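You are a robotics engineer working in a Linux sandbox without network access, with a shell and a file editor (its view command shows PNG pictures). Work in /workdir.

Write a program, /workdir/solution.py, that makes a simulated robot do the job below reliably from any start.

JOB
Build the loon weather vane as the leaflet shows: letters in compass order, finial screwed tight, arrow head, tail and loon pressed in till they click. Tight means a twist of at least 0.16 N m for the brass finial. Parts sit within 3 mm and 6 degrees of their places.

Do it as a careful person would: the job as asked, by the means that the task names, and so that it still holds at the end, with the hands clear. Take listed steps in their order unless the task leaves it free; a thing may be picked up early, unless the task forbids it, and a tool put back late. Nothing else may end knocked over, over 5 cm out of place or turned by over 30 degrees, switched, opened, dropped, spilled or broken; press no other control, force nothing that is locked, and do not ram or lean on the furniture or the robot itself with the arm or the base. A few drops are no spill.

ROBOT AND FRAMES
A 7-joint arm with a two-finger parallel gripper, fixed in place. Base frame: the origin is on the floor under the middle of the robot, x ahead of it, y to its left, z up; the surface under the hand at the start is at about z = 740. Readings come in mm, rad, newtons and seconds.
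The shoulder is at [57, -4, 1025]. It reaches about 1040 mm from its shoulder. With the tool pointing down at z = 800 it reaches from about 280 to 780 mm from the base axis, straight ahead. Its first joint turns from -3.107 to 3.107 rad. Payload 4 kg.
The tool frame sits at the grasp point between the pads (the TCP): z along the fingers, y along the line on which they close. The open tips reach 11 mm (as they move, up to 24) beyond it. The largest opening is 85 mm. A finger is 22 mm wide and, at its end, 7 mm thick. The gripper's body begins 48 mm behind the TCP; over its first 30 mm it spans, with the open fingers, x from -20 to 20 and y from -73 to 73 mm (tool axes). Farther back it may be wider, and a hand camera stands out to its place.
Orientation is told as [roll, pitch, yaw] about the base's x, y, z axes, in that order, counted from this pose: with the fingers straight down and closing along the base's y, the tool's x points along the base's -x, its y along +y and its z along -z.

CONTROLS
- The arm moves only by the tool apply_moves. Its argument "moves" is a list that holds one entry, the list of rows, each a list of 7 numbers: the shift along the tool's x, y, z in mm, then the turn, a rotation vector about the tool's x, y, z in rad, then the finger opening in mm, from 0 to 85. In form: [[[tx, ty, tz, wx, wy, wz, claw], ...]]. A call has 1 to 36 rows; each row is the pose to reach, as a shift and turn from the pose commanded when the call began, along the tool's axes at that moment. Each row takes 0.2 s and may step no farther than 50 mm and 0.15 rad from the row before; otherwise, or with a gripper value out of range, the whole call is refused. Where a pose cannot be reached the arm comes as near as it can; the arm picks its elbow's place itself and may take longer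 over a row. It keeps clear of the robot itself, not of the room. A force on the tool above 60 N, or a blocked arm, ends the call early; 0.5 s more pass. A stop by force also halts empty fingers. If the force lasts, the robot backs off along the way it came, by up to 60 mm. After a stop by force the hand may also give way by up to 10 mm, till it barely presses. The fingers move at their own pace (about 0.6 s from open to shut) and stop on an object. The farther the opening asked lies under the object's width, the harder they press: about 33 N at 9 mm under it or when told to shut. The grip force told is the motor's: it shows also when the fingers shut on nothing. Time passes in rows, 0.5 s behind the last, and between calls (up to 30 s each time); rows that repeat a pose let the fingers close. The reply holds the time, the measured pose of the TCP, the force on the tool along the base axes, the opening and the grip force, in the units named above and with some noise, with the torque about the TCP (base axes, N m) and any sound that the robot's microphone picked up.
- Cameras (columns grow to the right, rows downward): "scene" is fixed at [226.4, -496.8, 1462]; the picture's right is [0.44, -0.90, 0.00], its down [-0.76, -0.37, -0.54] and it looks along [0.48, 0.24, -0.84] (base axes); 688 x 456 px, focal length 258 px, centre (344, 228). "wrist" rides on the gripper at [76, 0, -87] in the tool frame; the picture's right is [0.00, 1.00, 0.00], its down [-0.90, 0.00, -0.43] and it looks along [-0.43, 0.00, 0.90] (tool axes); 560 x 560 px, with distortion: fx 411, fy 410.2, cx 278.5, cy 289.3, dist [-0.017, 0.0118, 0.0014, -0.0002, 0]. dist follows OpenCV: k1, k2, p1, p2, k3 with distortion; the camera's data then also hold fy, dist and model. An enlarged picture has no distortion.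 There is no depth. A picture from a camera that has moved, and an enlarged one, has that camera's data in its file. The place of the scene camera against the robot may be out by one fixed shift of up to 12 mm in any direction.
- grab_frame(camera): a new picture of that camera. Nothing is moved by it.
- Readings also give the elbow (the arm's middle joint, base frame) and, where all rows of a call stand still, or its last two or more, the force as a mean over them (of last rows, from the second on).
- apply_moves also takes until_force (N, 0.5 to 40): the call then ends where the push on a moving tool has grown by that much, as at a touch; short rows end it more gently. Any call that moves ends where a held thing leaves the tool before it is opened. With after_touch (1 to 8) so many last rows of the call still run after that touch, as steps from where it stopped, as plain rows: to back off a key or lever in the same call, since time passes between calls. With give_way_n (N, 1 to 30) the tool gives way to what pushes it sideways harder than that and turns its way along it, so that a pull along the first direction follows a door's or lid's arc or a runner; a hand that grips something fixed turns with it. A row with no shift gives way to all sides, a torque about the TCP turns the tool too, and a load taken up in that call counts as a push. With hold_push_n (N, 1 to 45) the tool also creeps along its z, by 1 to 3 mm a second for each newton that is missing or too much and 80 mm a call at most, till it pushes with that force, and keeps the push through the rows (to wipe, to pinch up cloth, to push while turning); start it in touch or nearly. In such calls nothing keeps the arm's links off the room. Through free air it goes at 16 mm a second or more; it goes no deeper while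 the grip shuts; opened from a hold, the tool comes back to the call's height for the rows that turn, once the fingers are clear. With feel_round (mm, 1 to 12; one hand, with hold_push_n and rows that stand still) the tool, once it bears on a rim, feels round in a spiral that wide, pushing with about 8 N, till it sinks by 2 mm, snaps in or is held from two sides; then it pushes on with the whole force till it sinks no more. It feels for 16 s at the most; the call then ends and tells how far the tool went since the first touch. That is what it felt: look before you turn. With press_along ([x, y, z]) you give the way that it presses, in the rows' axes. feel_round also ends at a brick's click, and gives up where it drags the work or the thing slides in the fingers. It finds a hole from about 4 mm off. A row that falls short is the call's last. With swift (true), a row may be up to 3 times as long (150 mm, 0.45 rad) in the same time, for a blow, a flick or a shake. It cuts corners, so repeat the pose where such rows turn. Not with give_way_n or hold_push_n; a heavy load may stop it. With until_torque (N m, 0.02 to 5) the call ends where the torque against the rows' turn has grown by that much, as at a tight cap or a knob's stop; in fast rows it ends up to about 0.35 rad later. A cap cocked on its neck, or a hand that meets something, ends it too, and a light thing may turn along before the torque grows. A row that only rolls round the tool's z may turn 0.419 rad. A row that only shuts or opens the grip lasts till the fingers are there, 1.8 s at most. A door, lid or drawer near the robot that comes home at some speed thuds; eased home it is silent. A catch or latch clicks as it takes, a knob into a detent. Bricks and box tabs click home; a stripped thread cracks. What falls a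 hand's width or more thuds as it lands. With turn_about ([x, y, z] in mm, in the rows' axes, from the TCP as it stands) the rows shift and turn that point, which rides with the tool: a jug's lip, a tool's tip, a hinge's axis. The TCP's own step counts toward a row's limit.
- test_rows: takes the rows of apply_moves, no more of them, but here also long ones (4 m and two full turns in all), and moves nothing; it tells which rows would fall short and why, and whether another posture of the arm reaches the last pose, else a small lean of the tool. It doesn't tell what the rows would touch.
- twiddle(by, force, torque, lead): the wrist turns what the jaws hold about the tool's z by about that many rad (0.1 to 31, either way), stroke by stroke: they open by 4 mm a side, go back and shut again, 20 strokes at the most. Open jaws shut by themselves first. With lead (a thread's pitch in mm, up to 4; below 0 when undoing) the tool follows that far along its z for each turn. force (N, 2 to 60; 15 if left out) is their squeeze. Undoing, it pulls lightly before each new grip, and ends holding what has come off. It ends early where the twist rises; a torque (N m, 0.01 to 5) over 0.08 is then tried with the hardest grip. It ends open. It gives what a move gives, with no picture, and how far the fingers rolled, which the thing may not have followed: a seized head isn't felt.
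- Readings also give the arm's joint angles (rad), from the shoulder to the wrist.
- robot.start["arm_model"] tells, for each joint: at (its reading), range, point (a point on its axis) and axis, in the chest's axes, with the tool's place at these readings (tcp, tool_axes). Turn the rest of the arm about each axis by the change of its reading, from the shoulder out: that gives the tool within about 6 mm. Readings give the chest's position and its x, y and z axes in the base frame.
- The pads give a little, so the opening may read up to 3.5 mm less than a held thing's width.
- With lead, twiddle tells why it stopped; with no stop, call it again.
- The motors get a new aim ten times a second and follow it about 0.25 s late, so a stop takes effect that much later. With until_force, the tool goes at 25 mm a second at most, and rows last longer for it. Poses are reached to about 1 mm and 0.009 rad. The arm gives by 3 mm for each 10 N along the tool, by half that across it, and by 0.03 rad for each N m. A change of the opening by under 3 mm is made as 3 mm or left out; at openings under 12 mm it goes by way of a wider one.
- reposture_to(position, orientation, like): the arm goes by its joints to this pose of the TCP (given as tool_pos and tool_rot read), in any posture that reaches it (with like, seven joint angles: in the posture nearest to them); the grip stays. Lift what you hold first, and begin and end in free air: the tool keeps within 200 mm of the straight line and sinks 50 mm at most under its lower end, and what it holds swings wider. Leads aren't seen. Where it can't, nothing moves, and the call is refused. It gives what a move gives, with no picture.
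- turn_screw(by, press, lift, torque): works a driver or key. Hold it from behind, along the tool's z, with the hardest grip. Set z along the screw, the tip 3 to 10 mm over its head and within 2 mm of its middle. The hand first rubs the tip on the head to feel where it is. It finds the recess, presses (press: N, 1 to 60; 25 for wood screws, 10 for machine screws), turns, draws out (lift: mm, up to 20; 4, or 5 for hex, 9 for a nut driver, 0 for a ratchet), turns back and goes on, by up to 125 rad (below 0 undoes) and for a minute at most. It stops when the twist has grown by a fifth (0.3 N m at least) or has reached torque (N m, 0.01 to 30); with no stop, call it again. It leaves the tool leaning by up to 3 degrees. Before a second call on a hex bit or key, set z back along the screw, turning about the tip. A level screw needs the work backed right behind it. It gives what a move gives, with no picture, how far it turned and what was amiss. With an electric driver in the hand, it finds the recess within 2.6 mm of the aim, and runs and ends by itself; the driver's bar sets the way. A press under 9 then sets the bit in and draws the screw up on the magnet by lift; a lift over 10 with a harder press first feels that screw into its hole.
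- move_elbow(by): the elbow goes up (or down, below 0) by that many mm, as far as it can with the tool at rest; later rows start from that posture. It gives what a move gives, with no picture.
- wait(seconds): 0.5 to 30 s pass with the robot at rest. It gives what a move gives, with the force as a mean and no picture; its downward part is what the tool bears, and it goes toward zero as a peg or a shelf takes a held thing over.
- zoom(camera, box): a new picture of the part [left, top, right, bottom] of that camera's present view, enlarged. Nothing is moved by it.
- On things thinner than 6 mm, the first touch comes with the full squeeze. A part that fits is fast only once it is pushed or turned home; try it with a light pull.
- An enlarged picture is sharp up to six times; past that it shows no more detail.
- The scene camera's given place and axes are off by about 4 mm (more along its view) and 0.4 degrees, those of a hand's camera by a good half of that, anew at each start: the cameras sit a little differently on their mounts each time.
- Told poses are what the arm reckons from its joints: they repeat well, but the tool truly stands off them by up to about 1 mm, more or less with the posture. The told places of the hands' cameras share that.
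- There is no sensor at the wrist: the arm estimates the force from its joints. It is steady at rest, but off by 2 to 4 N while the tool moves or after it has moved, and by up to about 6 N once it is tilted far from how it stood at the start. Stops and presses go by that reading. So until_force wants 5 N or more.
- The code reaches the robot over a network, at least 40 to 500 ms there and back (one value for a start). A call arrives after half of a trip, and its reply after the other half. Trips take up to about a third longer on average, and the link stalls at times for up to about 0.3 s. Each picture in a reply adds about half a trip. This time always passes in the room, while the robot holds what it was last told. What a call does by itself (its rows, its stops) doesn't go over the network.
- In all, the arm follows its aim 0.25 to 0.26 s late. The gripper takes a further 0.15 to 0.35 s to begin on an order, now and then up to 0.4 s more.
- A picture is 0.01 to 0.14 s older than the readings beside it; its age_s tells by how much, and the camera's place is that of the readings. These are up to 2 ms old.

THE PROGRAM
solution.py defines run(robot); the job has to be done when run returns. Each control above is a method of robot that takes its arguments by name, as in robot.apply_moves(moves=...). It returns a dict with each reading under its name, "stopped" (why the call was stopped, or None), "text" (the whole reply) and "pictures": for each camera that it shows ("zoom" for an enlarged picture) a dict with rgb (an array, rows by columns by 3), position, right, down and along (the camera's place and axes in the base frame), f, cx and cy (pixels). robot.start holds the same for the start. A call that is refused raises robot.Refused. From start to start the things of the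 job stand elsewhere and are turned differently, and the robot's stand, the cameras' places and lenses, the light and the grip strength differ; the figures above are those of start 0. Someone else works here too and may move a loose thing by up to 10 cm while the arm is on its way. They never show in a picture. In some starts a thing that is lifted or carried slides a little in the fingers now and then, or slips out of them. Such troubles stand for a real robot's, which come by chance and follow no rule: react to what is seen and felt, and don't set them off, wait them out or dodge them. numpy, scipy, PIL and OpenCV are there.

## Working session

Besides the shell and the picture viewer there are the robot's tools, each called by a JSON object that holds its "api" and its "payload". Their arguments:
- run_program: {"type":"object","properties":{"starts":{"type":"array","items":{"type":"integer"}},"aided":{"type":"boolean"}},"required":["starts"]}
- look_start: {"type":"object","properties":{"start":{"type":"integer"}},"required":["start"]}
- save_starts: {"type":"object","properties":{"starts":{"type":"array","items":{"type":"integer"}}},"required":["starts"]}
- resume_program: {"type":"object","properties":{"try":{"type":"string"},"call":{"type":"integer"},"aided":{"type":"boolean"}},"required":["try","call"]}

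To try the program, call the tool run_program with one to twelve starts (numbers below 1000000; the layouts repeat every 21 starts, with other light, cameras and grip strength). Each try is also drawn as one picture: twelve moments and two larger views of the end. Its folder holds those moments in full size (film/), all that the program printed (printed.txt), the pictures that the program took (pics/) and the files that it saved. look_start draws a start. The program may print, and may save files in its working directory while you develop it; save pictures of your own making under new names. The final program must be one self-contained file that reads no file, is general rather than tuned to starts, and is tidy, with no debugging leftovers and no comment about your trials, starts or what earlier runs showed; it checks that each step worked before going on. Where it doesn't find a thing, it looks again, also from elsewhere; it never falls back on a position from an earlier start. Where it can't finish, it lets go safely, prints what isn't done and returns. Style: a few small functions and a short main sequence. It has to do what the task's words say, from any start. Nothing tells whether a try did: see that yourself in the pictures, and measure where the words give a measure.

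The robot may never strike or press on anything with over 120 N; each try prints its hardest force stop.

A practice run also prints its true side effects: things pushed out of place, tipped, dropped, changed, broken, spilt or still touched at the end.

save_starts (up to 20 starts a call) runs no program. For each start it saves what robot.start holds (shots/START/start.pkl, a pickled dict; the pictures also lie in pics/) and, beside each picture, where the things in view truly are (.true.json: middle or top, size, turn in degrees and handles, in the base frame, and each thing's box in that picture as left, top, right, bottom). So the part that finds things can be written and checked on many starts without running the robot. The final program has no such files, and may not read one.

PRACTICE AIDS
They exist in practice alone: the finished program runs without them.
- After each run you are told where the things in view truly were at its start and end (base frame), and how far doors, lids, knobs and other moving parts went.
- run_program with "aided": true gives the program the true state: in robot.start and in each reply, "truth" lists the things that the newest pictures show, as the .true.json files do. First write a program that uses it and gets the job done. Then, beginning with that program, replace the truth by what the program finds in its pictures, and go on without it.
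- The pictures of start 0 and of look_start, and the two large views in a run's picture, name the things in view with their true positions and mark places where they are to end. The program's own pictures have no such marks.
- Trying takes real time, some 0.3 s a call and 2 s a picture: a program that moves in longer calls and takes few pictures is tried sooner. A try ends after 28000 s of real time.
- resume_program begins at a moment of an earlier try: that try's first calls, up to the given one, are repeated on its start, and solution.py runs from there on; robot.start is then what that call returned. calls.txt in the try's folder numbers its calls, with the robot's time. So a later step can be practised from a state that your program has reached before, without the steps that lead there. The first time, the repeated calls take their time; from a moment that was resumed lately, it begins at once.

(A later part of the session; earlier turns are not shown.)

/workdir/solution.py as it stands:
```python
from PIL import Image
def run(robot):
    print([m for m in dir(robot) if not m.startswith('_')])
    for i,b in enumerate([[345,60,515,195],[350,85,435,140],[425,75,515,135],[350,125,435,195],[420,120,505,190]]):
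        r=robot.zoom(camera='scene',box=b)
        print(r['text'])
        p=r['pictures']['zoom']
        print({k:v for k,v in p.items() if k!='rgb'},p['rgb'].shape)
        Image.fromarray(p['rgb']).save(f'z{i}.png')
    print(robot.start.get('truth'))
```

```bash
cd /workdir; ls -R runs/003_start2; head -30 runs/003_start2/printed.txt | cut -c1-400; cat runs/003_start2/calls.txt
```

```text
runs/003_start2:
calls.txt
film
film.png
pics
printed.txt
solution.py
z0.png
z1.png
z2.png
z3.png
z4.png

runs/003_start2/film:
00_0s.png
01_0s.png
02_0s.png
03_0s.png
04_0s.png
05_0s.png
06_2s.png
07_2s.png
08_2s.png
09_2s.png
10_2s.png
11_2s.png

runs/003_start2/pics:
000_scene.json
000_scene.png
000_wrist.json
000_wrist.png
001_zoom.json
001_zoom.png
002_zoom.json
002_zoom.png
003_zoom.json
003_zoom.png
004_zoom.json
004_zoom.png
005_zoom.json
005_zoom.png
['Refused', 'start']
3.38 times; it has an f, cx and cy of its own
{'position': array([ 226.2,  499. , 1461.6]), 'right': array([-0.1643, -0.9864,  0.    ]), 'down': array([-0.8685,  0.1446, -0.4741]), 'along': array([ 0.4677, -0.0779, -0.8805]), 'f': 964.2, 'cx': 53.5, 'cy': 567.5, 'age_s': 0.068} (456, 688, 3)
8.10 times; it has an f, cx and cy of its own
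{'position': array([ 226.2,  499. , 1461.6]), 'right': array([-0.1643, -0.9864,  0.    ]), 'down': array([-0.8685,  0.1446, -0.4741]), 'along': array([ 0.4677, -0.0779, -0.8805]), 'f': 2310.4, 'cx': -48.6, 'cy': 1162.9, 'age_s': 0.114} (456, 688, 3)
7.60 times; it has an f, cx and cy of its own
{'position': array([ 226.2,  499. , 1461.6]), 'right': array([-0.1643, -0.9864,  0.    ]), 'down': array([-0.8685,  0.1446, -0.4741]), 'along': array([ 0.4677, -0.0779, -0.8805]), 'f': 2169.4, 'cx': -613.6, 'cy': 1162.8, 'age_s': 0.095} (456, 688, 3)
6.52 times; it has an f, cx and cy of its own
{'position': array([ 226.2,  499. , 1461.6]), 'right': array([-0.1643, -0.9864,  0.    ]), 'down': array([-0.8685,  0.1446, -0.4741]), 'along': array([ 0.4677, -0.0779, -0.8805]), 'f': 1859.5, 'cx': 28.1, 'cy': 671.0, 'age_s': 0.114} (456, 688, 3)
6.52 times; it has an f, cx and cy of its own
{'position': array([ 226.2,  499. , 1461.6]), 'right': array([-0.1643, -0.9864,  0.    ]), 'down': array([-0.8685,  0.1446, -0.4741]), 'along': array([ 0.4677, -0.0779, -0.8805]), 'f': 1859.5, 'cx': -427.9, 'cy': 703.5, 'age_s': 0.112} (456, 688, 3)
[{'name': 'weather vane mast', 'centre': [492.0, 305.0, 858.0], 'size': [160.0, 160.0, 237.0], 'yaw': 98.0, 'tilt': 0, 'foot_top_z': [740.0, 977.0]}, {'name': 'large copper ball', 'centre': [326.0, 175.0, 765.0], 'size': [53.0, 51.0, 51.0], 'yaw': 170.0, 'tilt': 0, 'foot_top_z': [740.0, 791.0]}, {'name': 'compass cross', 'centre': [604.0, 656.0, 750.0], 'size': [216.0, 216.0, 20.0], 'yaw': 32.0, '
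1 0.1 s zoom
2 0.5 s zoom
3 1.0 s zoom
4 1.4 s zoom
5 1.8 s zoom
```

View /workdir/runs/003_start2/z0.png

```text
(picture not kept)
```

```bash
cd /workdir; python3 -c "
from PIL import Image
import numpy as np
a=[np.array(Image.open(f'runs/003_start2/z{i}.png')) for i in range(1,5)]
Image.fromarray(np.vstack([np.hstack(a[:2]),np.hstack(a[2:])])).save('v/a.png')"
```

```text
(no output)
```

View /workdir/v/a.png

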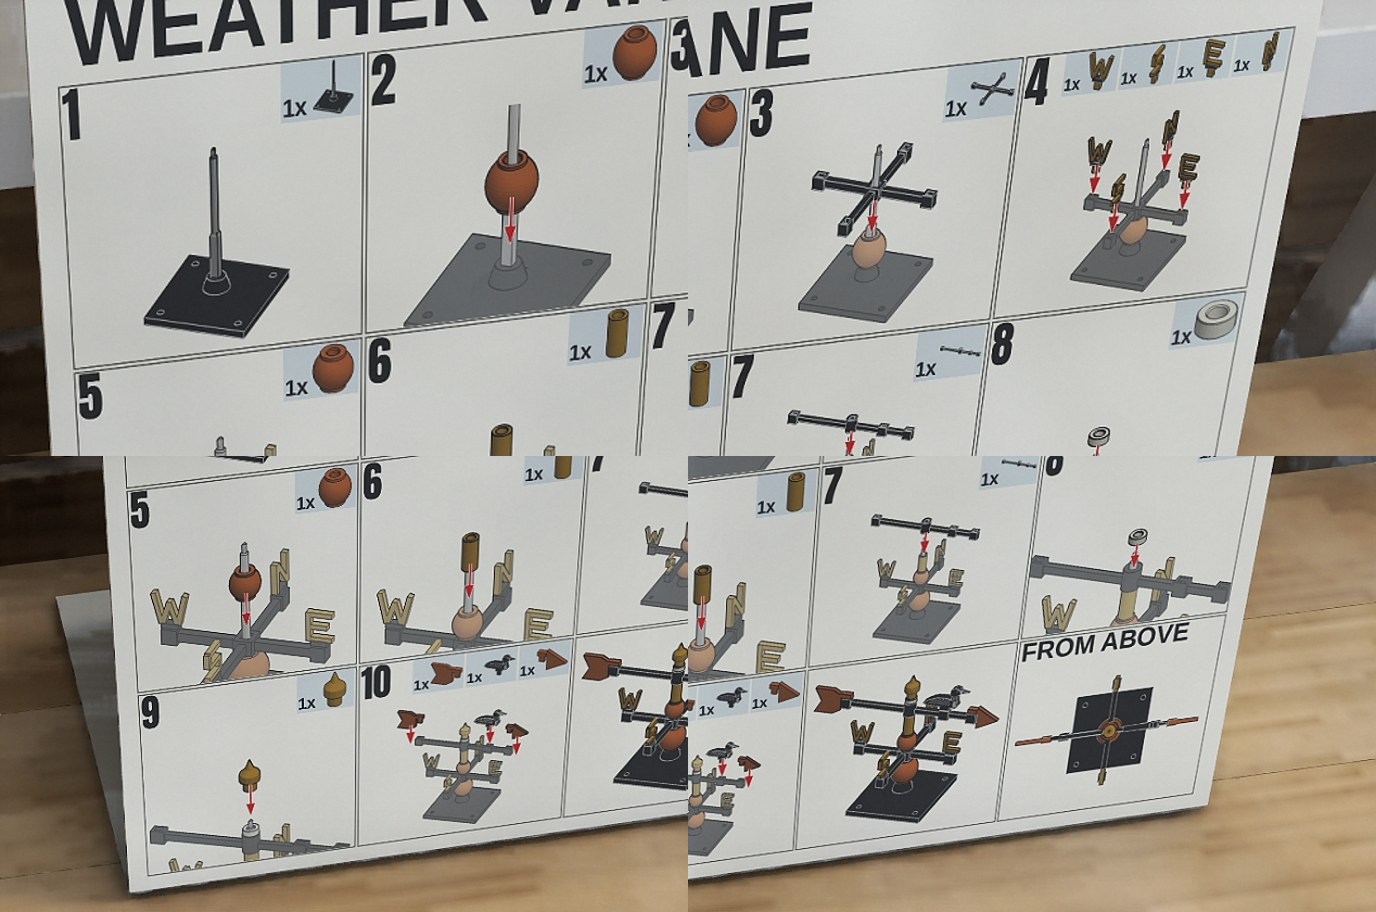

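View /workdir/runs/003_start2/film.png

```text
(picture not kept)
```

```bash
cd /workdir; cat > dev/base0.py <<'EOF'
import numpy as np, time, json, pickle
from scipy.spatial.transform import Rotation as Rot
from PIL import Image
R0=np.diag([-1.,1,-1])
def Rz(a): return Rot.from_euler('z',a).as_matrix()
def Ry(a): return Rot.from_euler('y',a).as_matrix()
def Rx(a): return Rot.from_euler('x',a).as_matrix()
def down(yaw,pitch=0.): return Rz(yaw)@Ry(pitch)@R0
def rot_of(r): return Rot.from_euler('xyz',r['tool_rot']).as_matrix()@R0
CAM=np.array([76.,0,-87]); ALONG=np.array([-0.4319,0,0.9019])
class Arm:
    def __init__(s,robot):
        s.robot=robot; s.r=robot.start; s.grip=85.; s.truth={}
        s.note(robot.start)
    def note(s,r):
        for t in r.get('truth') or []: s.truth[t['name']]=t
        if 'tool_pos' in r: s.r=r
        return r
    @property
    def p(s): return np.array(s.r['tool_pos'])
    @property
    def R(s): return rot_of(s.r)
    def go(s,p,R=None,grip=None,step=45,hold=0,verbose=False,**kw):
        if grip is not None: s.grip=grip
        if R is None: R=s.R
        while True:
            d=s.R.T@(np.array(p)-s.p); w=Rot.from_matrix(s.R.T@R).as_rotvec()
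            n=max(1,int(np.ceil(max(np.linalg.norm(d)/step,np.linalg.norm(w)/0.14))))
            m=min(n,36-hold)
            rows=[[*map(float,d*k/n),*map(float,w*k/n),float(s.grip)] for k in range(1,m+1)]
            rows+=[rows[-1]]*hold
            r=s.note(s.robot.apply_moves(moves=[rows],**kw))
            if verbose or r['stopped']: print(r['text'])
            if m==n or r['stopped']: return r
    def look(s,target,dist,yaw,pitch=0.):
        R=down(yaw,pitch)
        return s.go(np.array(target)-R@(CAM+ALONG*dist),R)
    def px(s,P):
        c=s.p+s.R@CAM; q=s.R.T@(np.array(P)-c)
        z=q@ALONG; return 278.5+411*q[1]/z, 289.3+411*(q@np.array([-0.9019,0,-0.4319]))/z, z
    def shot(s,name,P=None,size=60):
        if P is None:
            r=s.robot.grab_frame(camera='wrist'); pic=r['pictures']['wrist']
        else:
            u,v,z=s.px(P); h=max(411*size/2/z,46.7)
            r=s.robot.zoom(camera='wrist',box=[float(u-h),float(v-h),float(u+h),float(v+h)]); pic=r['pictures']['zoom']
        s.note(r)
        Image.fromarray(pic['rgb']).save(name+'.png')
        pickle.dump(dict(pic=pic,p=s.p,R=s.R,truth=dict(s.truth)),open(name+'.pkl','wb'))
        return pic
EOF
cat dev/base0.py > solution.py; cat >> solution.py <<'EOF'
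def run(robot):
    a=Arm(robot); T=a.truth
    C=lambda n:np.array(T[n]['centre'])
    t=time.time()
    r=a.go([400,300,1100],down(0),verbose=True); print(r.keys(), r.get('pictures',{}).keys(),time.time()-t)
    m=C('weather vane mast')
    a.look([m[0],m[1],880],330,0,-0.7); print(a.r['text'])
    a.shot('mast_all')
    for z in (770,830,890,960): a.shot(f'mast{z}',[m[0],m[1],z],70)
    a.go([400,300,1100],down(0))
    a.look([m[0],m[1],970],200,0,0); a.shot('mast_top',[m[0],m[1],970],40)
    a.look([m[0],m[1],970],200,0,0.35); a.shot('mast_top2',[m[0],m[1],900],40);a.shot('mast_top3',[m[0],m[1],740],240)
    a.go([400,300,1100],down(0))
    a.look([780,180,880],330,0,-0.6); a.shot('leaf')
    for i in range(3):
      for j in range(3):
        r=robot.zoom(camera='wrist',box=[j*170,i*150,j*170+220,i*150+220]); Image.fromarray(r['pictures']['zoom']['rgb']).save(f'leaf{i}{j}.png')
    print(time.time()-t)
EOF
```

```text
(no output)
```

{"api": "run_program", "payload": {"starts": [2], "aided": true}}

```text
start 2: the program ran to its end; ended at 23 s after 25 calls; force stops 0; side effects: none; picture: runs/004_start2/film.png
truly, at the start (base frame, mm): weather vane mast middle [492.0, 305.0, 858.0], turned 98.0 degrees; large copper ball middle [326.0, 175.0, 765.0], turned 170.0 degrees; compass cross middle [604.0, 656.0, 750.0], turned 32.0 degrees; north letter middle [335.0, 475.0, 780.0], turned -90.0 degrees; east letter middle [335.0, 615.0, 780.0], turned -90.0 degrees; south letter middle [335.0, 405.0, 780.0], turned -90.0 degrees; west letter middle [335.0, 545.0, 781.0], turned -90.0 degrees; small copper ball middle [279.0, 19.0, 758.0], turned 119.0 degrees; long brass sleeve middle [335.0, -12.0, 761.0], turned -80.0 degrees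; arrow shaft middle [590.0, 5.0, 754.0], turned 68.0 degrees; white bearing ring middle [358.0, 107.0, 744.0], turned -171.0 degrees; brass finial middle [271.0, 411.0, 754.0], turned 60.0 degrees; arrow head middle [468.0, -66.0, 777.0], turned -82.0 degrees; loon figure middle [452.0, 45.0, 804.0], turned -82.0 degrees; arrow tail middle [436.0, 158.0, 776.0], turned -82.0 degrees; letter holder middle [335.0, 510.0, 752.0], turned -90.0 degrees
truly, at the end (base frame, mm): weather vane mast middle [492.0, 305.0, 858.0], turned 98.0 degrees; large copper ball middle [326.0, 175.0, 765.0], turned 170.0 degrees; compass cross middle [604.0, 656.0, 750.0], turned 32.0 degrees; north letter middle [335.0, 475.0, 780.0], turned -90.0 degrees; east letter middle [335.0, 615.0, 780.0], turned -90.0 degrees; south letter middle [335.0, 405.0, 780.0], turned -90.0 degrees; west letter middle [335.0, 545.0, 781.0], turned -90.0 degrees; small copper ball middle [279.0, 19.0, 758.0], turned 119.0 degrees; long brass sleeve middle [335.0, -12.0, 761.0], turned -80.0 degrees; arrow shaft middle [590.0, 5.0, 754.0], turned 68.0 degrees; white bearing ring middle [358.0, 107.0, 744.0], turned -171.0 degrees; brass finial middle [271.0, 411.0, 754.0], turned 60.0 degrees; arrow head middle [468.0, -66.0, 777.0], turned -82.0 degrees; loon figure middle [452.0, 45.0, 804.0], turned -82.0 degrees; arrow tail middle [436.0, 158.0, 776.0], turned -82.0 degrees; leaflet middle [821.0, 154.0, 873.0], turned -90.0 degrees
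clock: 2.6
tool_pos: [399.1, 300.8, 1100.3]
tool_rot: [0.0, -0.002, 0.0]
contact_force: [-2.6, -1.0, -0.5]
ft_torque: [0.14, -0.33, 0.03]
grip_width: 85.1
grasp_force: 0.0
joint angles: [0.836, 0.335, 0.169, 1.278, -0.054, 1.532, 2.468]
elbow: [157.0, 100.0, 1421.8]
joints allow a turn about the tool's z of: [6.283, -0.698]
chest position: [0.1, -0.1, 1025.0]
chest axes: [[1.0, 0.0, 0.0], [0.0, 1.0, 0.0], [0.0, 0.0, 1.0]]
dict_keys(['stopped', 'text', 'clock', 'tool_pos', 'tool_rot', 'contact_force', 'ft_torque', 'grip_width', 'grasp_force', 'joint angles', 'elbow', "joints allow a turn about the tool's z of", 'chest position', 'chest axes', 'truth', 'pictures']) dict_keys([]) 1.5226378440856934
clock: 4.8
tool_pos: [305.6, 304.6, 998.0]
tool_rot: [0.003, -0.698, -0.003]
contact_force: [-1.2, -1.8, -0.2]
ft_torque: [0.11, -0.21, 0.3]
grip_width: 85.1
grasp_force: 0.0
joint angles: [1.679, 0.162, 0.304, 2.122, 0.845, 0.913, 1.204]
elbow: [57.8, 69.9, 1439.9]
joints allow a turn about the tool's z of: [0.0, -1.92]
chest position: [0.1, -0.1, 1025.0]
chest axes: [[1.0, 0.0, 0.0], [0.0, 1.0, 0.0], [0.0, 0.0, 1.0]]
27.254774570465088
```

```bash
cd /workdir; cat > dev/mont.py <<'EOF'
import sys,numpy as np
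from PIL import Image,ImageDraw
import os
out=sys.argv[1]; cols=int(sys.argv[2]); sz=int(sys.argv[3]); fs=sys.argv[4:]
rows=(len(fs)+cols-1)//cols
M=Image.new('RGB',(cols*sz,rows*sz))
for i,f in enumerate(fs):
    im=Image.open(f).convert('RGB'); k=sz/max(im.size); im=im.resize((int(im.width*k),int(im.height*k)),Image.LANCZOS)
    ImageDraw.Draw(im).text((3,3),os.path.basename(f)[:-4],fill=(255,0,0))
    M.paste(im,((i%cols)*sz,(i//cols)*sz))
M.save(out)
EOF
cd runs/004_start2; python3 ../../dev/mont.py ../../v/a.png 3 560 mast_all.png mast770.png mast830.png mast890.png mast960.png mast_top.png mast_top2.png mast_top3.png leaf.png;  python3 ../../dev/mont.py ../../v/b.png 3 560 leaf??.png; python3 -c "
import pickle;print(pickle.load(open('leaf.pkl','rb'))['truth']['leaflet'])"
```

```text
{'name': 'leaflet', 'centre': [821.0, 154.0, 873.0], 'size': [420.0, 193.0, 265.0], 'yaw': -90.0, 'tilt': 0, 'foot_top_z': [740.0, 1005.0]}
```

View /workdir/v/a.png

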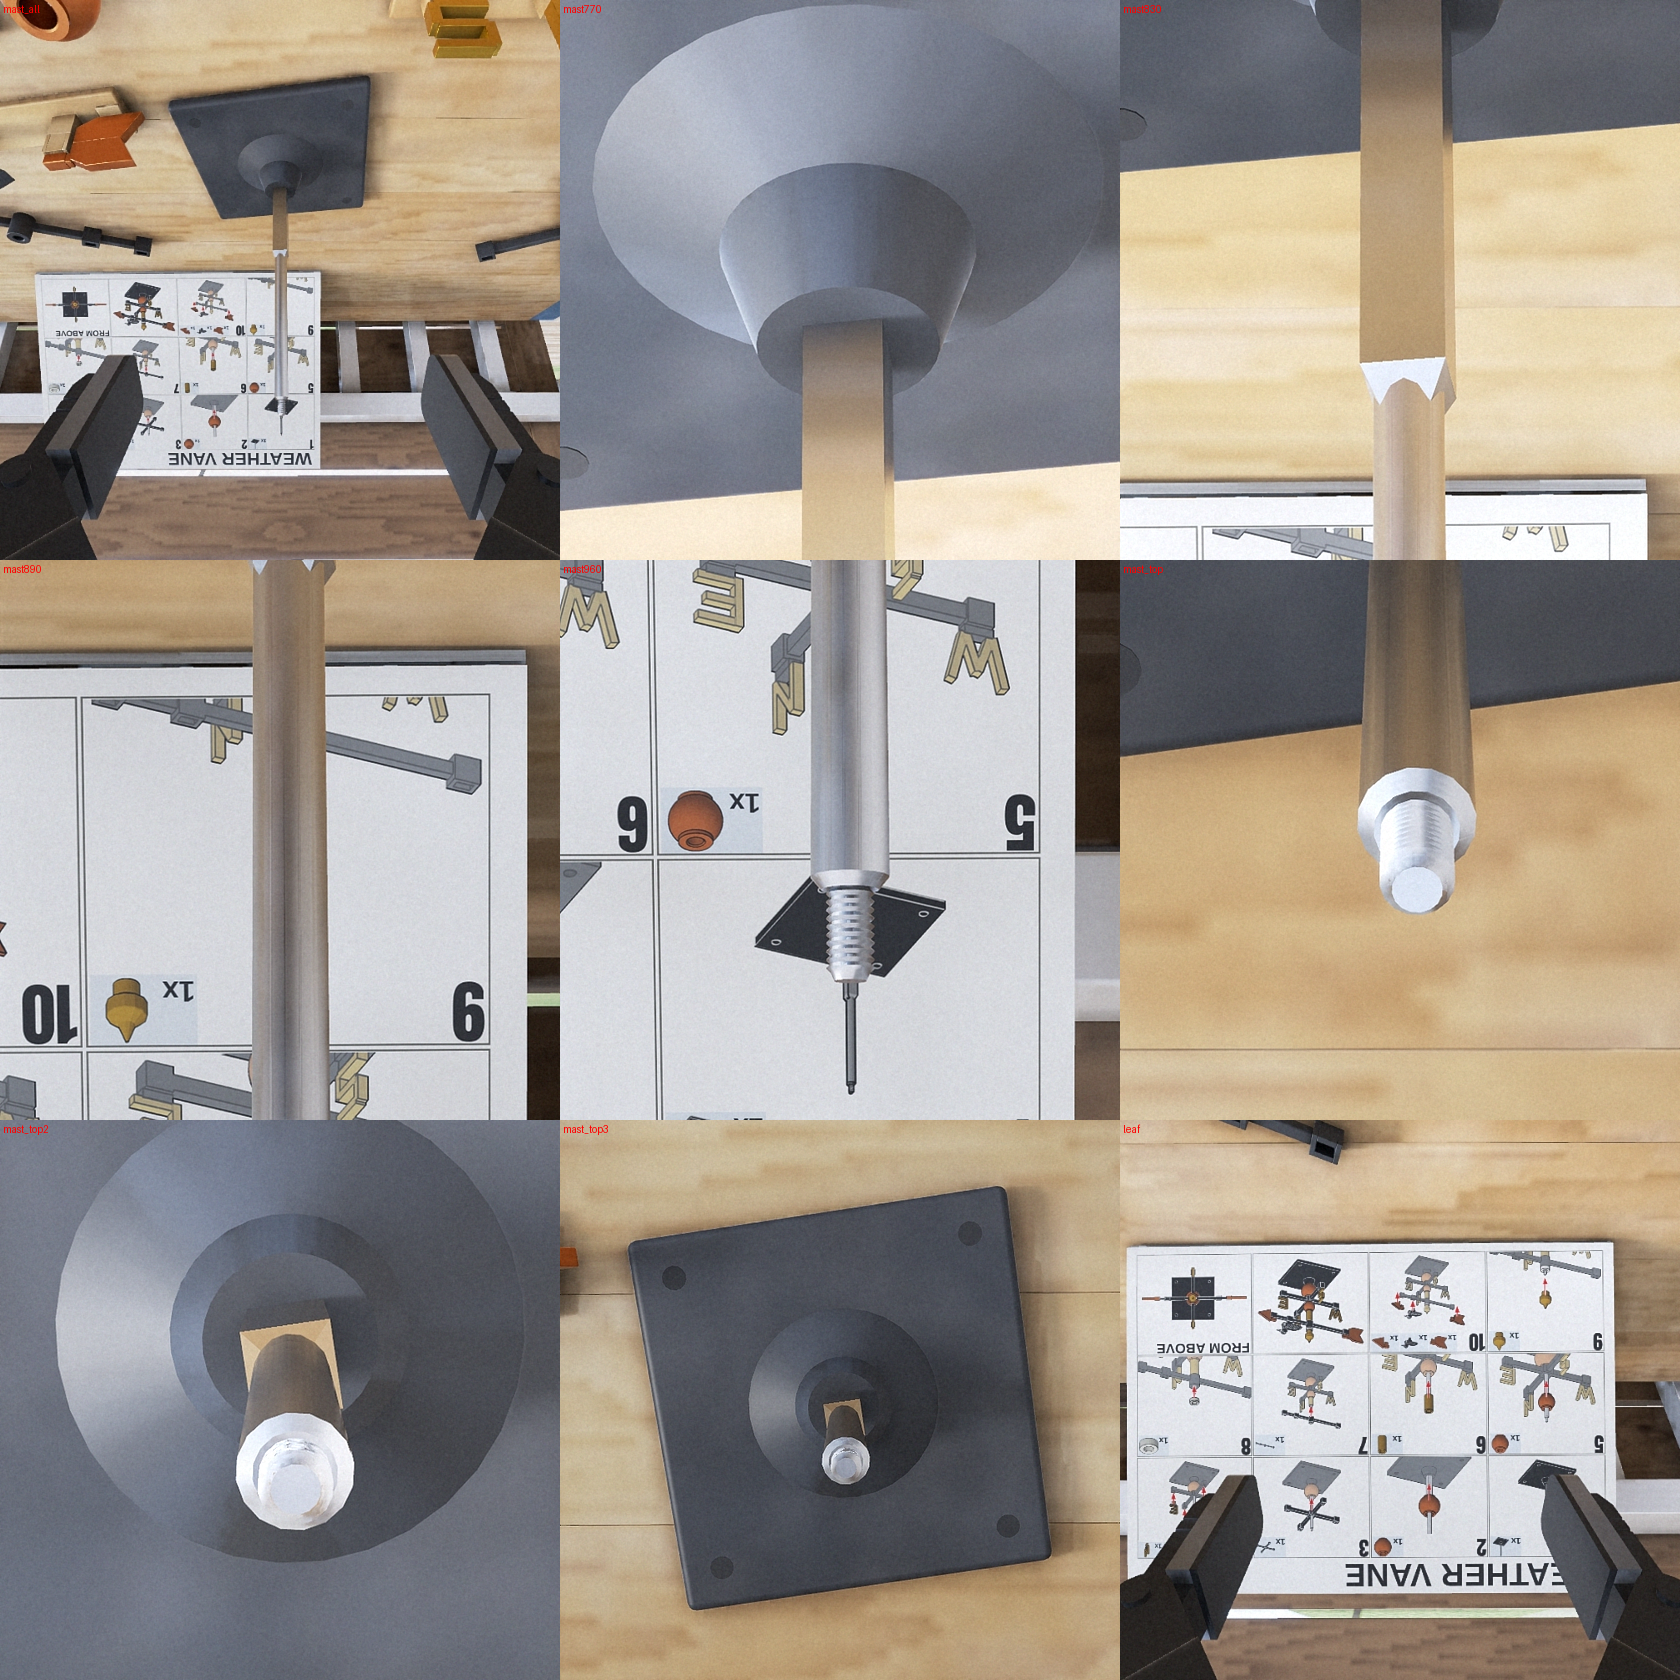

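```bash
cd /workdir/runs/004_start2; python3 -c "
from PIL import Image
for n in ['10','11','12','20','21','22']:
    Image.open(f'leaf{n}.png').rotate(180).save(f'r{n}.png')
"; python3 ../../dev/mont.py ../../v/b.png 3 560 r22.png r21.png r20.png r12.png r11.png r10.png
```

```text
(no output)
```

View /workdir/v/b.png

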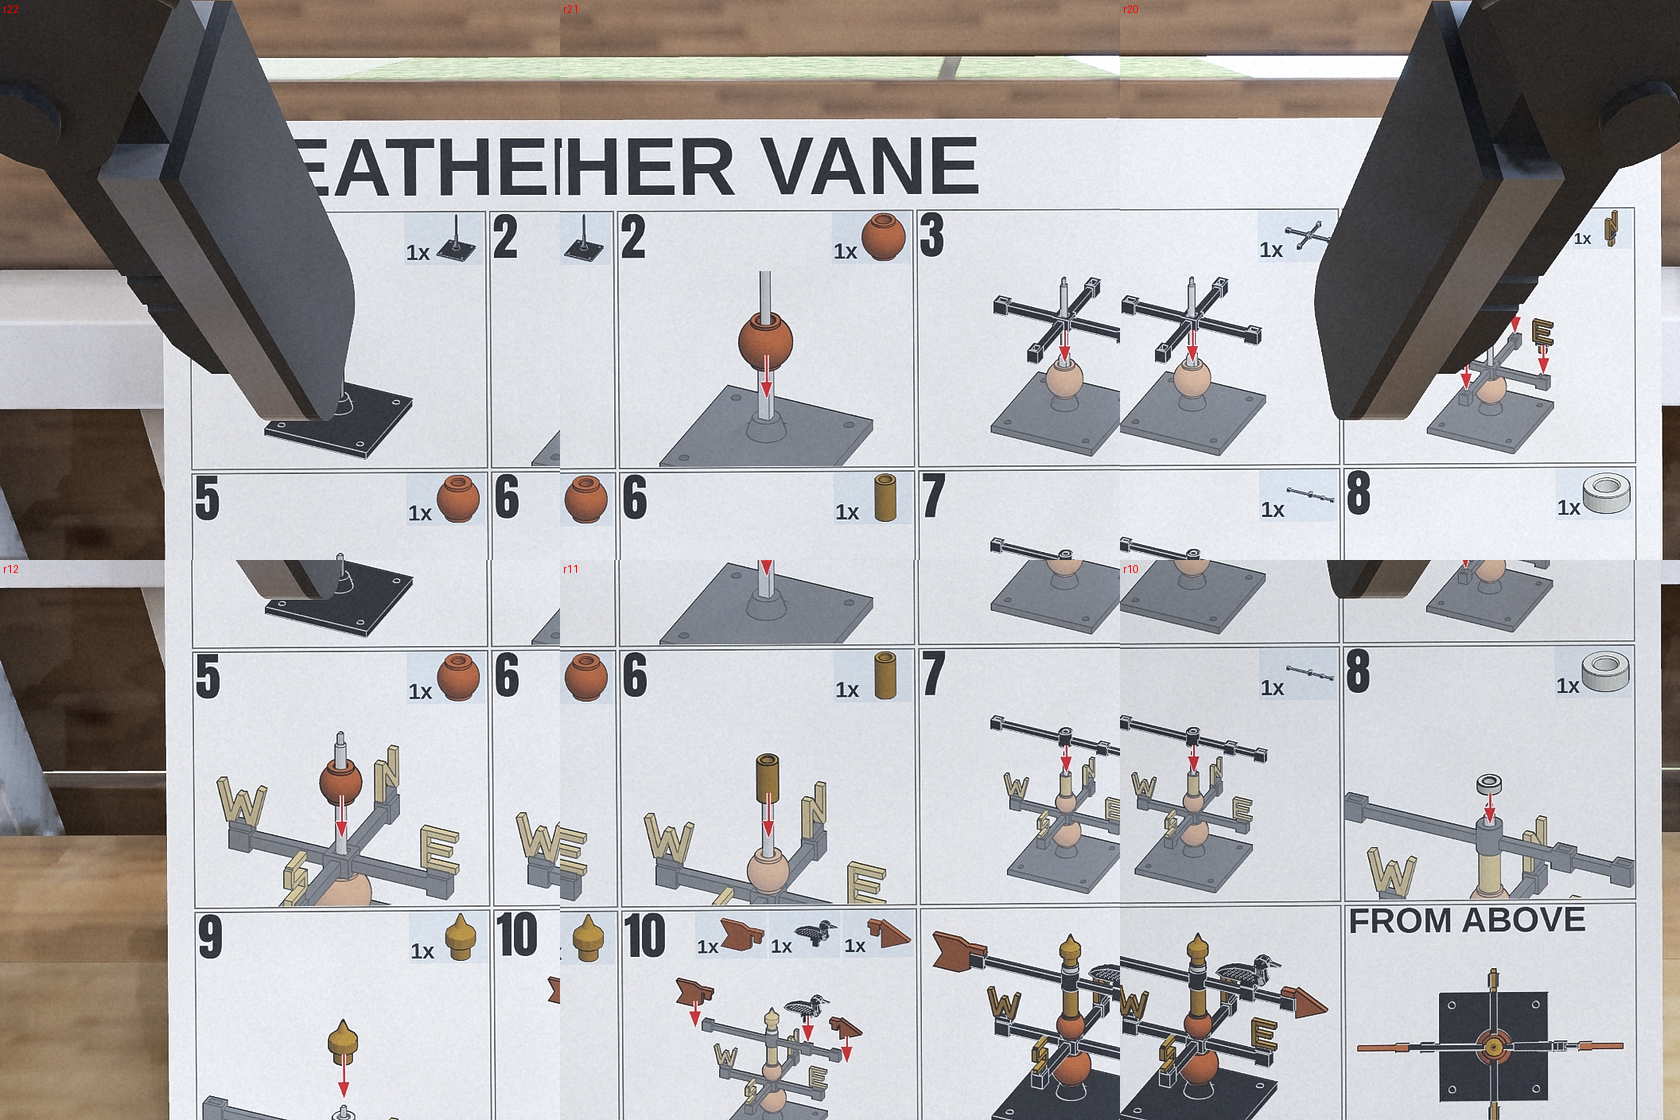

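```bash
cd /workdir; cat dev/base0.py > solution.py; cat >> solution.py <<'EOF'
def run(robot):
    a=Arm(robot); T=a.truth
    C=lambda n:np.array(T[n]['centre'])
    Y=lambda n:np.radians(T[n]['yaw'])
    t=time.time()
    def wrap(y,m=np.pi): return (y+m/2)%m-m/2
    a.go([400,300,1100],down(0))
    for n in ['south letter','north letter','west letter','east letter']:
        c=C(n); a.look(c,260,0,-0.3); a.shot(n[0]+'_side',c,80)
    c=C('east letter'); a.look(c,260,0,0.44); a.shot('e_top',c,80); a.shot('w_top',C('west letter'),80)
    c=C('compass cross'); a.go([480,600,1000],down(0)); a.look(c,260,0,0.44); a.shot('cross_top',c,240); a.shot('cross_hub',c,40)
    y=Y('compass cross')
    for k in range(4):
        d=np.array([np.cos(y+k*np.pi/2),np.sin(y+k*np.pi/2),0])
        a.shot(f'cross_end{k}',c+97*d,40)
    a.look(c,260,y,-0.4); a.shot('cross_side',c,240); a.shot('cross_sidehub',c,50)
    a.shot('cross_sideend',c+97*np.array([-np.sin(y),np.cos(y),0]),50)
    a.go([400,500,1100],down(0))
    c=C('brass finial'); a.look(c,230,0,0.44); a.shot('fin_top',c,60)
    a.go([350,400,1100],down(0))
    a.look(c,230,wrap(Y('brass finial')),-0.3); a.shot('fin_a',c,60)
    a.go([350,400,1100],down(0))
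    a.look(c,230,wrap(Y('brass finial'))+np.pi/2,-0.3); a.shot('fin_b',c,60)
    a.go([350,300,1100],down(0.5))
    a.go([350,100,1100],down(0))
    for n,sz in [('large copper ball',70),('small copper ball',50),('long brass sleeve',50),('white bearing ring',30)]:
        c=C(n); a.look(c,230,0,0.44); a.shot(n[:5]+'_top',c,sz)
        a.look(c,230,0,0.); a.shot(n[:5]+'_side',c,sz)
    for n in ['arrow head','loon figure','arrow tail']:
        c=C(n); a.look(c,260,0.14,-0.5); a.shot(n[-4:]+'_side',c,110)
        a.look(c,260,0.14,0.44); a.shot(n[-4:]+'_top',c,110)
    c=C('arrow shaft'); y=Y('arrow shaft'); d=np.array([np.cos(y),np.sin(y),0])
    a.look(c,300,y-np.pi/2,0.44); a.shot('shaft_top',c,320)
    for k,s in enumerate([-135,0,70,135]): 
        a.look(c+d*s,230,y-np.pi/2,0.44); a.shot(f'shaft_top{k}',c+d*s,50)
    a.look(c,300,y-np.pi/2,-0.4); a.shot('shaft_side',c,320)
    for k,s in enumerate([-135,0,70,135]): a.shot(f'shaft_side{k}',c+d*s,50)
    print(T)
    print(time.time()-t)
EOF
```

```text
(no output)
```

{"api": "run_program", "payload": {"starts": [2], "aided": true}}

```text
start 2: the program crashed; ended at 18 s after 15 calls; force stops 0; side effects: none; picture: runs/005_start2/film.png
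truly, at the start (base frame, mm): weather vane mast middle [492.0, 305.0, 858.0], turned 98.0 degrees; large copper ball middle [326.0, 175.0, 765.0], turned 170.0 degrees; compass cross middle [604.0, 656.0, 750.0], turned 32.0 degrees; north letter middle [335.0, 475.0, 780.0], turned -90.0 degrees; east letter middle [335.0, 615.0, 780.0], turned -90.0 degrees; south letter middle [335.0, 405.0, 780.0], turned -90.0 degrees; west letter middle [335.0, 545.0, 781.0], turned -90.0 degrees; small copper ball middle [279.0, 19.0, 758.0], turned 119.0 degrees; long brass sleeve middle [335.0, -12.0, 761.0], turned -80.0 degrees; arrow shaft middle [590.0, 5.0, 754.0], turned 68.0 degrees; white bearing ring middle [358.0, 107.0, 744.0], turned -171.0 degrees; brass finial middle [271.0, 411.0, 754.0], turned 60.0 degrees; arrow head middle [468.0, -66.0, 777.0], turned -82.0 degrees; loon figure middle [452.0, 45.0, 804.0], turned -82.0 degrees; arrow tail middle [436.0, 158.0, 776.0], turned -82.0 degrees; letter holder middle [335.0, 510.0, 752.0], turned -90.0 degrees
truly, at the end (base frame, mm): weather vane mast middle [492.0, 305.0, 858.0], turned 98.0 degrees; compass cross middle [604.0, 656.0, 750.0], turned 32.0 degrees; north letter middle [335.0, 475.0, 780.0], turned -90.0 degrees; east letter middle [335.0, 615.0, 780.0], turned -90.0 degrees; south letter middle [335.0, 405.0, 780.0], turned -90.0 degrees; west letter middle [335.0, 545.0, 781.0], turned -90.0 degrees; arrow shaft middle [590.0, 5.0, 754.0], turned 68.0 degrees; brass finial middle [271.0, 411.0, 754.0], turned 60.0 degrees; arrow head middle [468.0, -66.0, 777.0], turned -82.0 degrees; loon figure middle [452.0, 45.0, 804.0], turned -82.0 degrees; letter holder middle [335.0, 510.0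, 752.0], turned -90.0 degrees
Traceback (most recent call last):
  File "solution.py", line 61, in run
    c=C('compass cross'); a.go([480,600,1000],down(0)); a.look(c,260,0,0.44); a.shot('cross_top',c,240); a.shot('cross_hub',c,40)
                                                                              ~~~~~~^^^^^^^^^^^^^^^^^^^
  File "solution.py", line 46, in shot
    r=s.robot.zoom(camera='wrist',box=[float(u-h),float(v-h),float(u+h),float(v+h)]); pic=r['pictures']['zoom']
Refused: 734.8304608980011 is not a number from 0 to 560
```

```bash
cd /workdir; cat > dev/base0.py <<'EOF'
import numpy as np, time, json, pickle
from scipy.spatial.transform import Rotation as Rot
from PIL import Image
R0=np.diag([-1.,1,-1])
def Rz(a): c,s=np.cos(a),np.sin(a); return np.array([[c,-s,0],[s,c,0],[0,0,1]])
def Ry(a): c,s=np.cos(a),np.sin(a); return np.array([[c,0,s],[0,1,0],[-s,0,c]])
def hand(h,t=0.): return Rz(h)@Ry(-t)@np.diag([1.,-1,-1])
def rot_of(r): return Rot.from_euler('xyz',r['tool_rot']).as_matrix()@R0
CAM=np.array([76.,0,-87]); ALONG=np.array([-0.4319,0,0.9019])
SH=np.array([60.,0,1025]); L1,L2,L3=420.8,314.3,309.5
def ik(p,R):
    w=np.array(p)-L3*R[:,2]-SH; d=np.linalg.norm(w)
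    c=(d*d-L1*L1-L2*L2)/(2*L1*L2)
    if c>0.999 or c<-0.81: return None
    q4=np.arccos(c); q1=np.arctan2(w[1],w[0]); q2=np.arctan2(np.hypot(w[0],w[1]),w[2])-np.arctan2(L2*np.sin(q4),L1+L2*c)
    M=(Rz(q1)@Ry(q2+q4)).T@R@Rz(-np.pi)
    return np.array([q1,q2,0,q4,-np.arctan2(M[1,2],M[0,2]),np.arccos(M[2,2]),-np.arctan2(M[2,1],-M[2,0])])
def fk(q):
    A=Rz(q[0])@Ry(q[1]); B=A@Rz(-q[2])@Ry(q[3]); C=B@Rz(-q[4])@Ry(q[5])@Rz(np.pi-q[6])
    return SH+L1*A[:,2]+L2*B[:,2]+L3*C[:,2],C
def az(p): return np.arctan2(p[1],p[0]-60)
class Arm:
    def __init__(s,robot):
        s.robot=robot; s.r=robot.start; s.grip=85.; s.truth={}
        s.note(robot.start)
    def note(s,r):
        for t in r.get('truth') or []: s.truth[t['name']]=t
        if 'tool_pos' in r: s.r=r
        return r
    @property
    def p(s): return np.array(s.r['tool_pos'])
    @property
    def R(s): return rot_of(s.r)
    @property
    def q(s): return np.array(s.r['joint angles'])
    def go(s,p,R=None,grip=None,step=45,hold=0,verbose=False,**kw):
        if grip is not None: s.grip=grip
        if R is None: R=s.R
        while True:
            d=s.R.T@(np.array(p)-s.p); w=Rot.from_matrix(s.R.T@R).as_rotvec()
            n=max(1,int(np.ceil(max(np.linalg.norm(d)/step,np.linalg.norm(w)/0.14))))
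            m=min(n,36-hold)
            rows=[[*map(float,d*k/n),*map(float,w*k/n),float(s.grip)] for k in range(1,m+1)]
            rows+=[rows[-1]]*hold
            r=s.note(s.robot.apply_moves(moves=[rows],**kw))
            if verbose or r['stopped']: print(r['text'])
            if m==n or r['stopped']: return r
    def repo(s,p,R):
        q=ik(p,R)
        if q is None: print('unreachable',p); return False
        try:
            r=s.note(s.robot.reposture_to(position=[float(x) for x in p],orientation=[float(x) for x in Rot.from_matrix(R@R0).as_euler('xyz')],like=[float(x) for x in q]))
        except s.robot.Refused as e:
            print('refused',e,np.round(q,2)); return False
        print('repo',r['clock'],np.round(q,2),s.q,np.round(s.p-p,1))
        return True
    def look(s,target,dist,h,t=0.,high=1080):
        R=hand(h,t); p=np.array(target)-R@(CAM+ALONG*dist)
        if ik(p,R) is None: print('no reach',target); return
        if high is None: return s.go(p,R)
        if s.p[2]<high-20: s.go([s.p[0],s.p[1],high])
        ph=np.array([p[0],p[1],max(high,p[2])])
        while ik(ph,R) is None: ph[:2]=SH[:2]+(ph[:2]-SH[:2])*0.97
        if s.repo(ph,R): s.go(p,R)
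    def px(s,P):
        c=s.p+s.R@CAM; q=s.R.T@(np.array(P)-c)
        z=q@ALONG; return 278.5+411*q[1]/z, 289.3+411*(q@np.array([-0.9019,0,-0.4319]))/z, z
    def shot(s,name,P=None,size=60):
        if P is None:
            r=s.robot.grab_frame(camera='wrist'); pic=r['pictures']['wrist']
        else:
            u,v,z=s.px(P); h=min(279,max(411*size/2/z,46.7)); u,v=np.clip([u,v],h+.1,559.9-h)
            r=s.robot.zoom(camera='wrist',box=[float(u-h),float(v-h),float(u+h),float(v+h)]); pic=r['pictures']['zoom']
        s.note(r)
        Image.fromarray(pic['rgb']).save(name+'.png')
        pickle.dump(dict(pic=pic,p=s.p,R=s.R,truth=dict(s.truth)),open(name+'.pkl','wb'))
        return pic
    def scene(s,name,P,size):
        c=s.robot.start['pictures']['scene']; d=np.array(P)-c['position']; z=d@c['along']
        u=c['cx']+c['f']*(d@c['right'])/z; v=c['cy']+c['f']*(d@c['down'])/z; h=c['f']*size/2/z
        r=s.robot.zoom(camera='scene',box=[float(max(0,u-1.5*h)),float(max(0,v-h)),float(min(688,u+1.5*h)),float(min(456,v+h))]); pic=r['pictures']['zoom']; s.note(r)
        Image.fromarray(pic['rgb']).save(name+'.png')
        pickle.dump(dict(pic=pic,p=s.p,R=s.R,truth=dict(s.truth)),open(name+'.pkl','wb'))
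EOF
cat dev/base0.py > solution.py; cat >> solution.py <<'EOF'
def run(robot):
    a=Arm(robot); T=a.truth
    C=lambda n:np.array(T[n]['centre'])
    Y=lambda n:np.radians(T[n]['yaw'])
    t=time.time()
    for i,n in enumerate(['south letter','north letter','west letter','east letter']):
        c=C(n); a.look(c,260,0.05,-0.5,high=1080 if i==0 else None); a.shot(n[0]+'_side',c,80)
    c=C('east letter'); a.look(c,260,0.8,0.44); a.shot('e_top',c,80); a.shot('w_top',C('west letter'),80)
    c=C('compass cross'); a.look(c,260,0.8,0.44); a.shot('cross_top',c,240); a.shot('cross_hub',c,40)
    y=Y('compass cross')
    for k in range(4):
        d=np.array([np.cos(y+k*np.pi/2),np.sin(y+k*np.pi/2),0])
        a.shot(f'cross_end{k}',c+97*d,40)
    a.look(c,260,y+np.pi/2,-0.5); a.shot('cross_side',c,240); a.shot('cross_sidehub',c,50)
    a.shot('cross_sideend',c+97*np.array([np.cos(y),np.sin(y),0]),50)
    c=C('brass finial'); a.look(c,230,1.5,0.44); a.shot('fin_top',c,60)
    a.look(c,230,Y('brass finial')-np.pi,-0.4); a.shot('fin_a',c,60)
    a.look(c,230,Y('brass finial'),-0.4); a.shot('fin_b',c,60)
    for n,sz in [('large copper ball',70),('small copper ball',50),('long brass sleeve',50),('white bearing ring',30)]:
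        c=C(n); h=az(c)+0.8; a.look(c,230,h,0.44); a.shot(n[:5]+'_top',c,sz)
        a.look(c,230,h,-0.3,high=None); a.shot(n[:5]+'_side',c,sz)
    for i,n in enumerate(['arrow head','loon figure','arrow tail']):
        c=C(n); a.look(c,260,Y(n)+np.pi/2,-0.5,high=1080 if i==0 else None); a.shot(n[-4:]+'_side',c,110)
    for i,n in enumerate(['arrow head','loon figure','arrow tail']):
        c=C(n); a.look(c,260,Y(n)+np.pi/2,0.44,high=1080 if i==0 else None); a.shot(n[-4:]+'_top',c,110)
    c=C('arrow shaft'); y=Y('arrow shaft'); d=np.array([np.cos(y),np.sin(y),0])
    a.look(c,300,y-np.pi,0.44); a.shot('shaft_top',c,320)
    for k,s in enumerate([-135,0,70,135]): 
        a.look(c+d*s,230,y-np.pi,0.44,high=None); a.shot(f'shaft_top{k}',c+d*s,50)
    a.look(c,300,y+np.pi/2-2*np.pi,-0.5); a.shot('shaft_side',c,320)
    for k,s in enumerate([-135,0,70,135]): a.shot(f'shaft_side{k}',c+d*s,50)
    for k in range(4):
        a.repo([520,-250,1100],hand(-0.5+(k-1.5)*np.pi/2,0.)); a.scene(f'hand{k}',a.p+[0,0,100],330)
    print(time.time()-t)
EOF
```

```text
(no output)
```

{"api": "run_program", "payload": {"starts": [0], "aided": true}}

```text
start 0: the program ran to its end; ended at 156 s after 97 calls; force stops 0; side effects: none; picture: runs/006_start0/film.png
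truly, at the start (base frame, mm): weather vane mast middle [612.0, -186.0, 858.0], turned -98.0 degrees; large copper ball middle [378.0, -157.0, 765.0], turned 32.0 degrees; compass cross middle [588.0, 171.0, 750.0], turned 76.0 degrees; north letter middle [397.0, 62.0, 780.0], turned -87.0 degrees; east letter middle [390.0, 202.0, 780.0], turned -87.0 degrees; south letter middle [401.0, -8.0, 780.0], turned -87.0 degrees; west letter middle [394.0, 132.0, 781.0], turned -87.0 degrees; small copper ball middle [391.0, -573.0, 758.0], turned 127.0 degrees; long brass sleeve middle [349.0, -644.0, 761.0], turned -143.0 degrees; arrow shaft middle [671.0, -542.0, 754.0], turned 123.0 degrees; white bearing ring middle [456.0, -236.0, 744.0], turned -138.0 degrees; brass finial middle [321.0, 89.0, 754.0], turned 122.0 degrees; arrow head middle [472.0, -619.0, 777.0], turned -97.0 degrees; loon figure middle [485.0, -507.0, 804.0], turned -97.0 degrees; arrow tail middle [499.0, -394.0, 776.0], turned -97.0 degrees; letter holder middle [395.0, 97.0, 752.0], turned -87.0 degrees
truly, at the end (base frame, mm): weather vane mast middle [613.0, -186.0, 858.0], turned -97.0 degrees; large copper ball middle [378.0, -157.0, 765.0], turned 32.0 degrees; compass cross middle [588.0, 171.0, 750.0], turned 76.0 degrees; north letter middle [397.0, 62.0, 780.0], turned -87.0 degrees; east letter middle [390.0, 202.0, 780.0], turned -87.0 degrees; south letter middle [401.0, -8.0, 780.0], turned -87.0 degrees; west letter middle [394.0, 132.0, 781.0], turned -87.0 degrees; small copper ball middle [391.0, -573.0, 758.0], turned 127.0 degrees; long brass sleeve middle [349.0, -644.0, 761.0], turned -143.0 degrees; arrow shaft middle [671.0, -542.0, 754.0], turned 123.0 degrees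; white bearing ring middle [456.0, -236.0, 744.0], turned -138.0 degrees; brass finial middle [321.0, 89.0, 754.0], turned 122.0 degrees; arrow head middle [472.0, -619.0, 777.0], turned -97.0 degrees; loon figure middle [485.0, -507.0, 804.0], turned -97.0 degrees; arrow tail middle [499.0, -394.0, 776.0], turned -97.0 degrees; ornament holder middle [486.0, -502.0, 763.0], turned -97.0 degrees
refused it found no way there; nothing moved [0.01 0.72 0.   0.82 0.02 2.1  0.05]
repo 15.4 [ 0.38 -0.17  0.    2.   -0.22  0.92  0.52] [ 0.356 -0.168 -0.01   1.993 -0.229  0.925  0.536] [ 0.1 -0.4  0.2]
repo 21.4 [ 0.13  0.27  0.    1.53 -0.32  1.01  0.79] [ 0.133  0.274  0.009  1.52  -0.319  1.023  0.798] [ 0.4 -0.6  0. ]
repo 32.7 [0.68 0.16 0.   1.7  0.47 1.02 2.02] [ 0.639  0.157 -0.051  1.703  0.478  1.018  2.007] [ 0.1  0.4 -0.4]
repo 41.8 [-0.28 -0.1   0.    1.94 -0.43  1.42  1.88] [-0.276 -0.101  0.009  1.941 -0.433  1.417  1.88 ] [ 0.3  0.1 -0.3]
repo 54.1 [-0.19  0.15  0.    1.66 -0.29  1.61 -0.79] [-0.169  0.148  0.035  1.667 -0.293  1.607 -0.775] [ 0.4  0.5 -0.3]
repo 64.2 [ 1.   -0.02  0.    1.85  0.36  1.49  1.07] [ 0.613 -0.005 -0.379  1.838  0.363  1.491  1.073] [ 0.1  0.2 -0.2]
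repo 72.8 [-0.91 -0.08  0.    1.92 -0.45  1.19  1.4 ] [-0.873 -0.082  0.037  1.923 -0.449  1.19   1.395] [0.3 0.  0.2]
repo 83.5 [-1.26  0.63  0.    0.96 -0.38  1.32  1.06] [-1.251  0.627  0.012  0.962 -0.387  1.328  1.065] [ 0.3  0.  -0.2]
no reach [ 391. -573.  758.]
repo 90.9 [-1.34  0.77  0.    0.7  -0.37  1.43  1.  ] [-1.335  0.77   0.033  0.696 -0.396  1.442  1.014] [ 0.2 -0.4 -0.1]
no reach [ 349. -644.  761.]
repo 99.3 [-0.86  0.15  0.    1.68 -0.43  1.15  1.27] [-0.862  0.15  -0.002  1.681 -0.431  1.145  1.265] [ 0.4  0.  -0.3]
no reach [ 472. -619.  777.]
no reach [ 485. -507.  804.]
no reach [ 499. -394.  776.]
repo 110.7 [-1.17  1.01  0.    0.21 -0.38  1.69  0.96] [-1.164  1.005  0.108  0.211 -0.482  1.691  0.972] [ 0.3 -0.9 -0.9]
repo 122.3 [-0.66  0.92  0.    0.39  0.14  1.41 -0.33] [-0.658  0.927  0.016  0.377  0.129  1.422 -0.319] [-0.1 -0.3 -0.6]
no reach [ 744.52626973 -655.22052667  754.        ]
no reach [ 671. -542.  754.]
repo 138.1 [-0.5   0.52  0.    0.99 -0.    1.63 -2.36] [-0.496  0.518  0.009  0.99  -0.005  1.628 -2.351] [ 0.4 -0.1  0. ]
repo 143.9 [-0.5   0.52  0.    0.99 -0.    1.63 -0.79] [-0.501  0.522  0.002  0.986 -0.002  1.634 -0.787] [ 0.1  0.1 -0.4]
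repo 149.7 [-0.5   0.52  0.    0.99 -0.    1.63  0.78] [-0.504  0.522 -0.009  0.986  0.005  1.632  0.778] [ 0.  -0.2 -0.4]
repo 155.6 [-0.5   0.52  0.    0.99 -0.    1.63  2.35] [-0.508  0.524 -0.014  0.983  0.009  1.635  2.351] [ 0.  -0.4 -0.1]
134.47970581054688
```

```bash
cd /workdir/runs/006_start0; python3 ../../dev/mont.py ../../v/a.png 4 420 s_side.png n_side.png w_side.png e_side.png e_top.png w_top.png cross_top.png cross_hub.png cross_end0.png cross_end2.png cross_side.png cross_sidehub.png cross_sideend.png fin_top.png fin_a.png fin_b.png;  python3 ../../dev/mont.py ../../v/b.png 4 420 large_top.png large_side.png small_top.png small_side.png long\ _top.png long\ _side.png white_top.png white_side.png head_top.png gure_top.png tail_top.png shaft_top.png shaft_top?.png; python3 -c "
from PIL import Image
import numpy as np
a=[np.array(Image.open(f'hand{i}.png')) for i in range(4)]
Image.fromarray(np.vstack([np.hstack(a[:2]),np.hstack(a[2:])])).save('../../v/c.png')"
```

```text
(no output)
```

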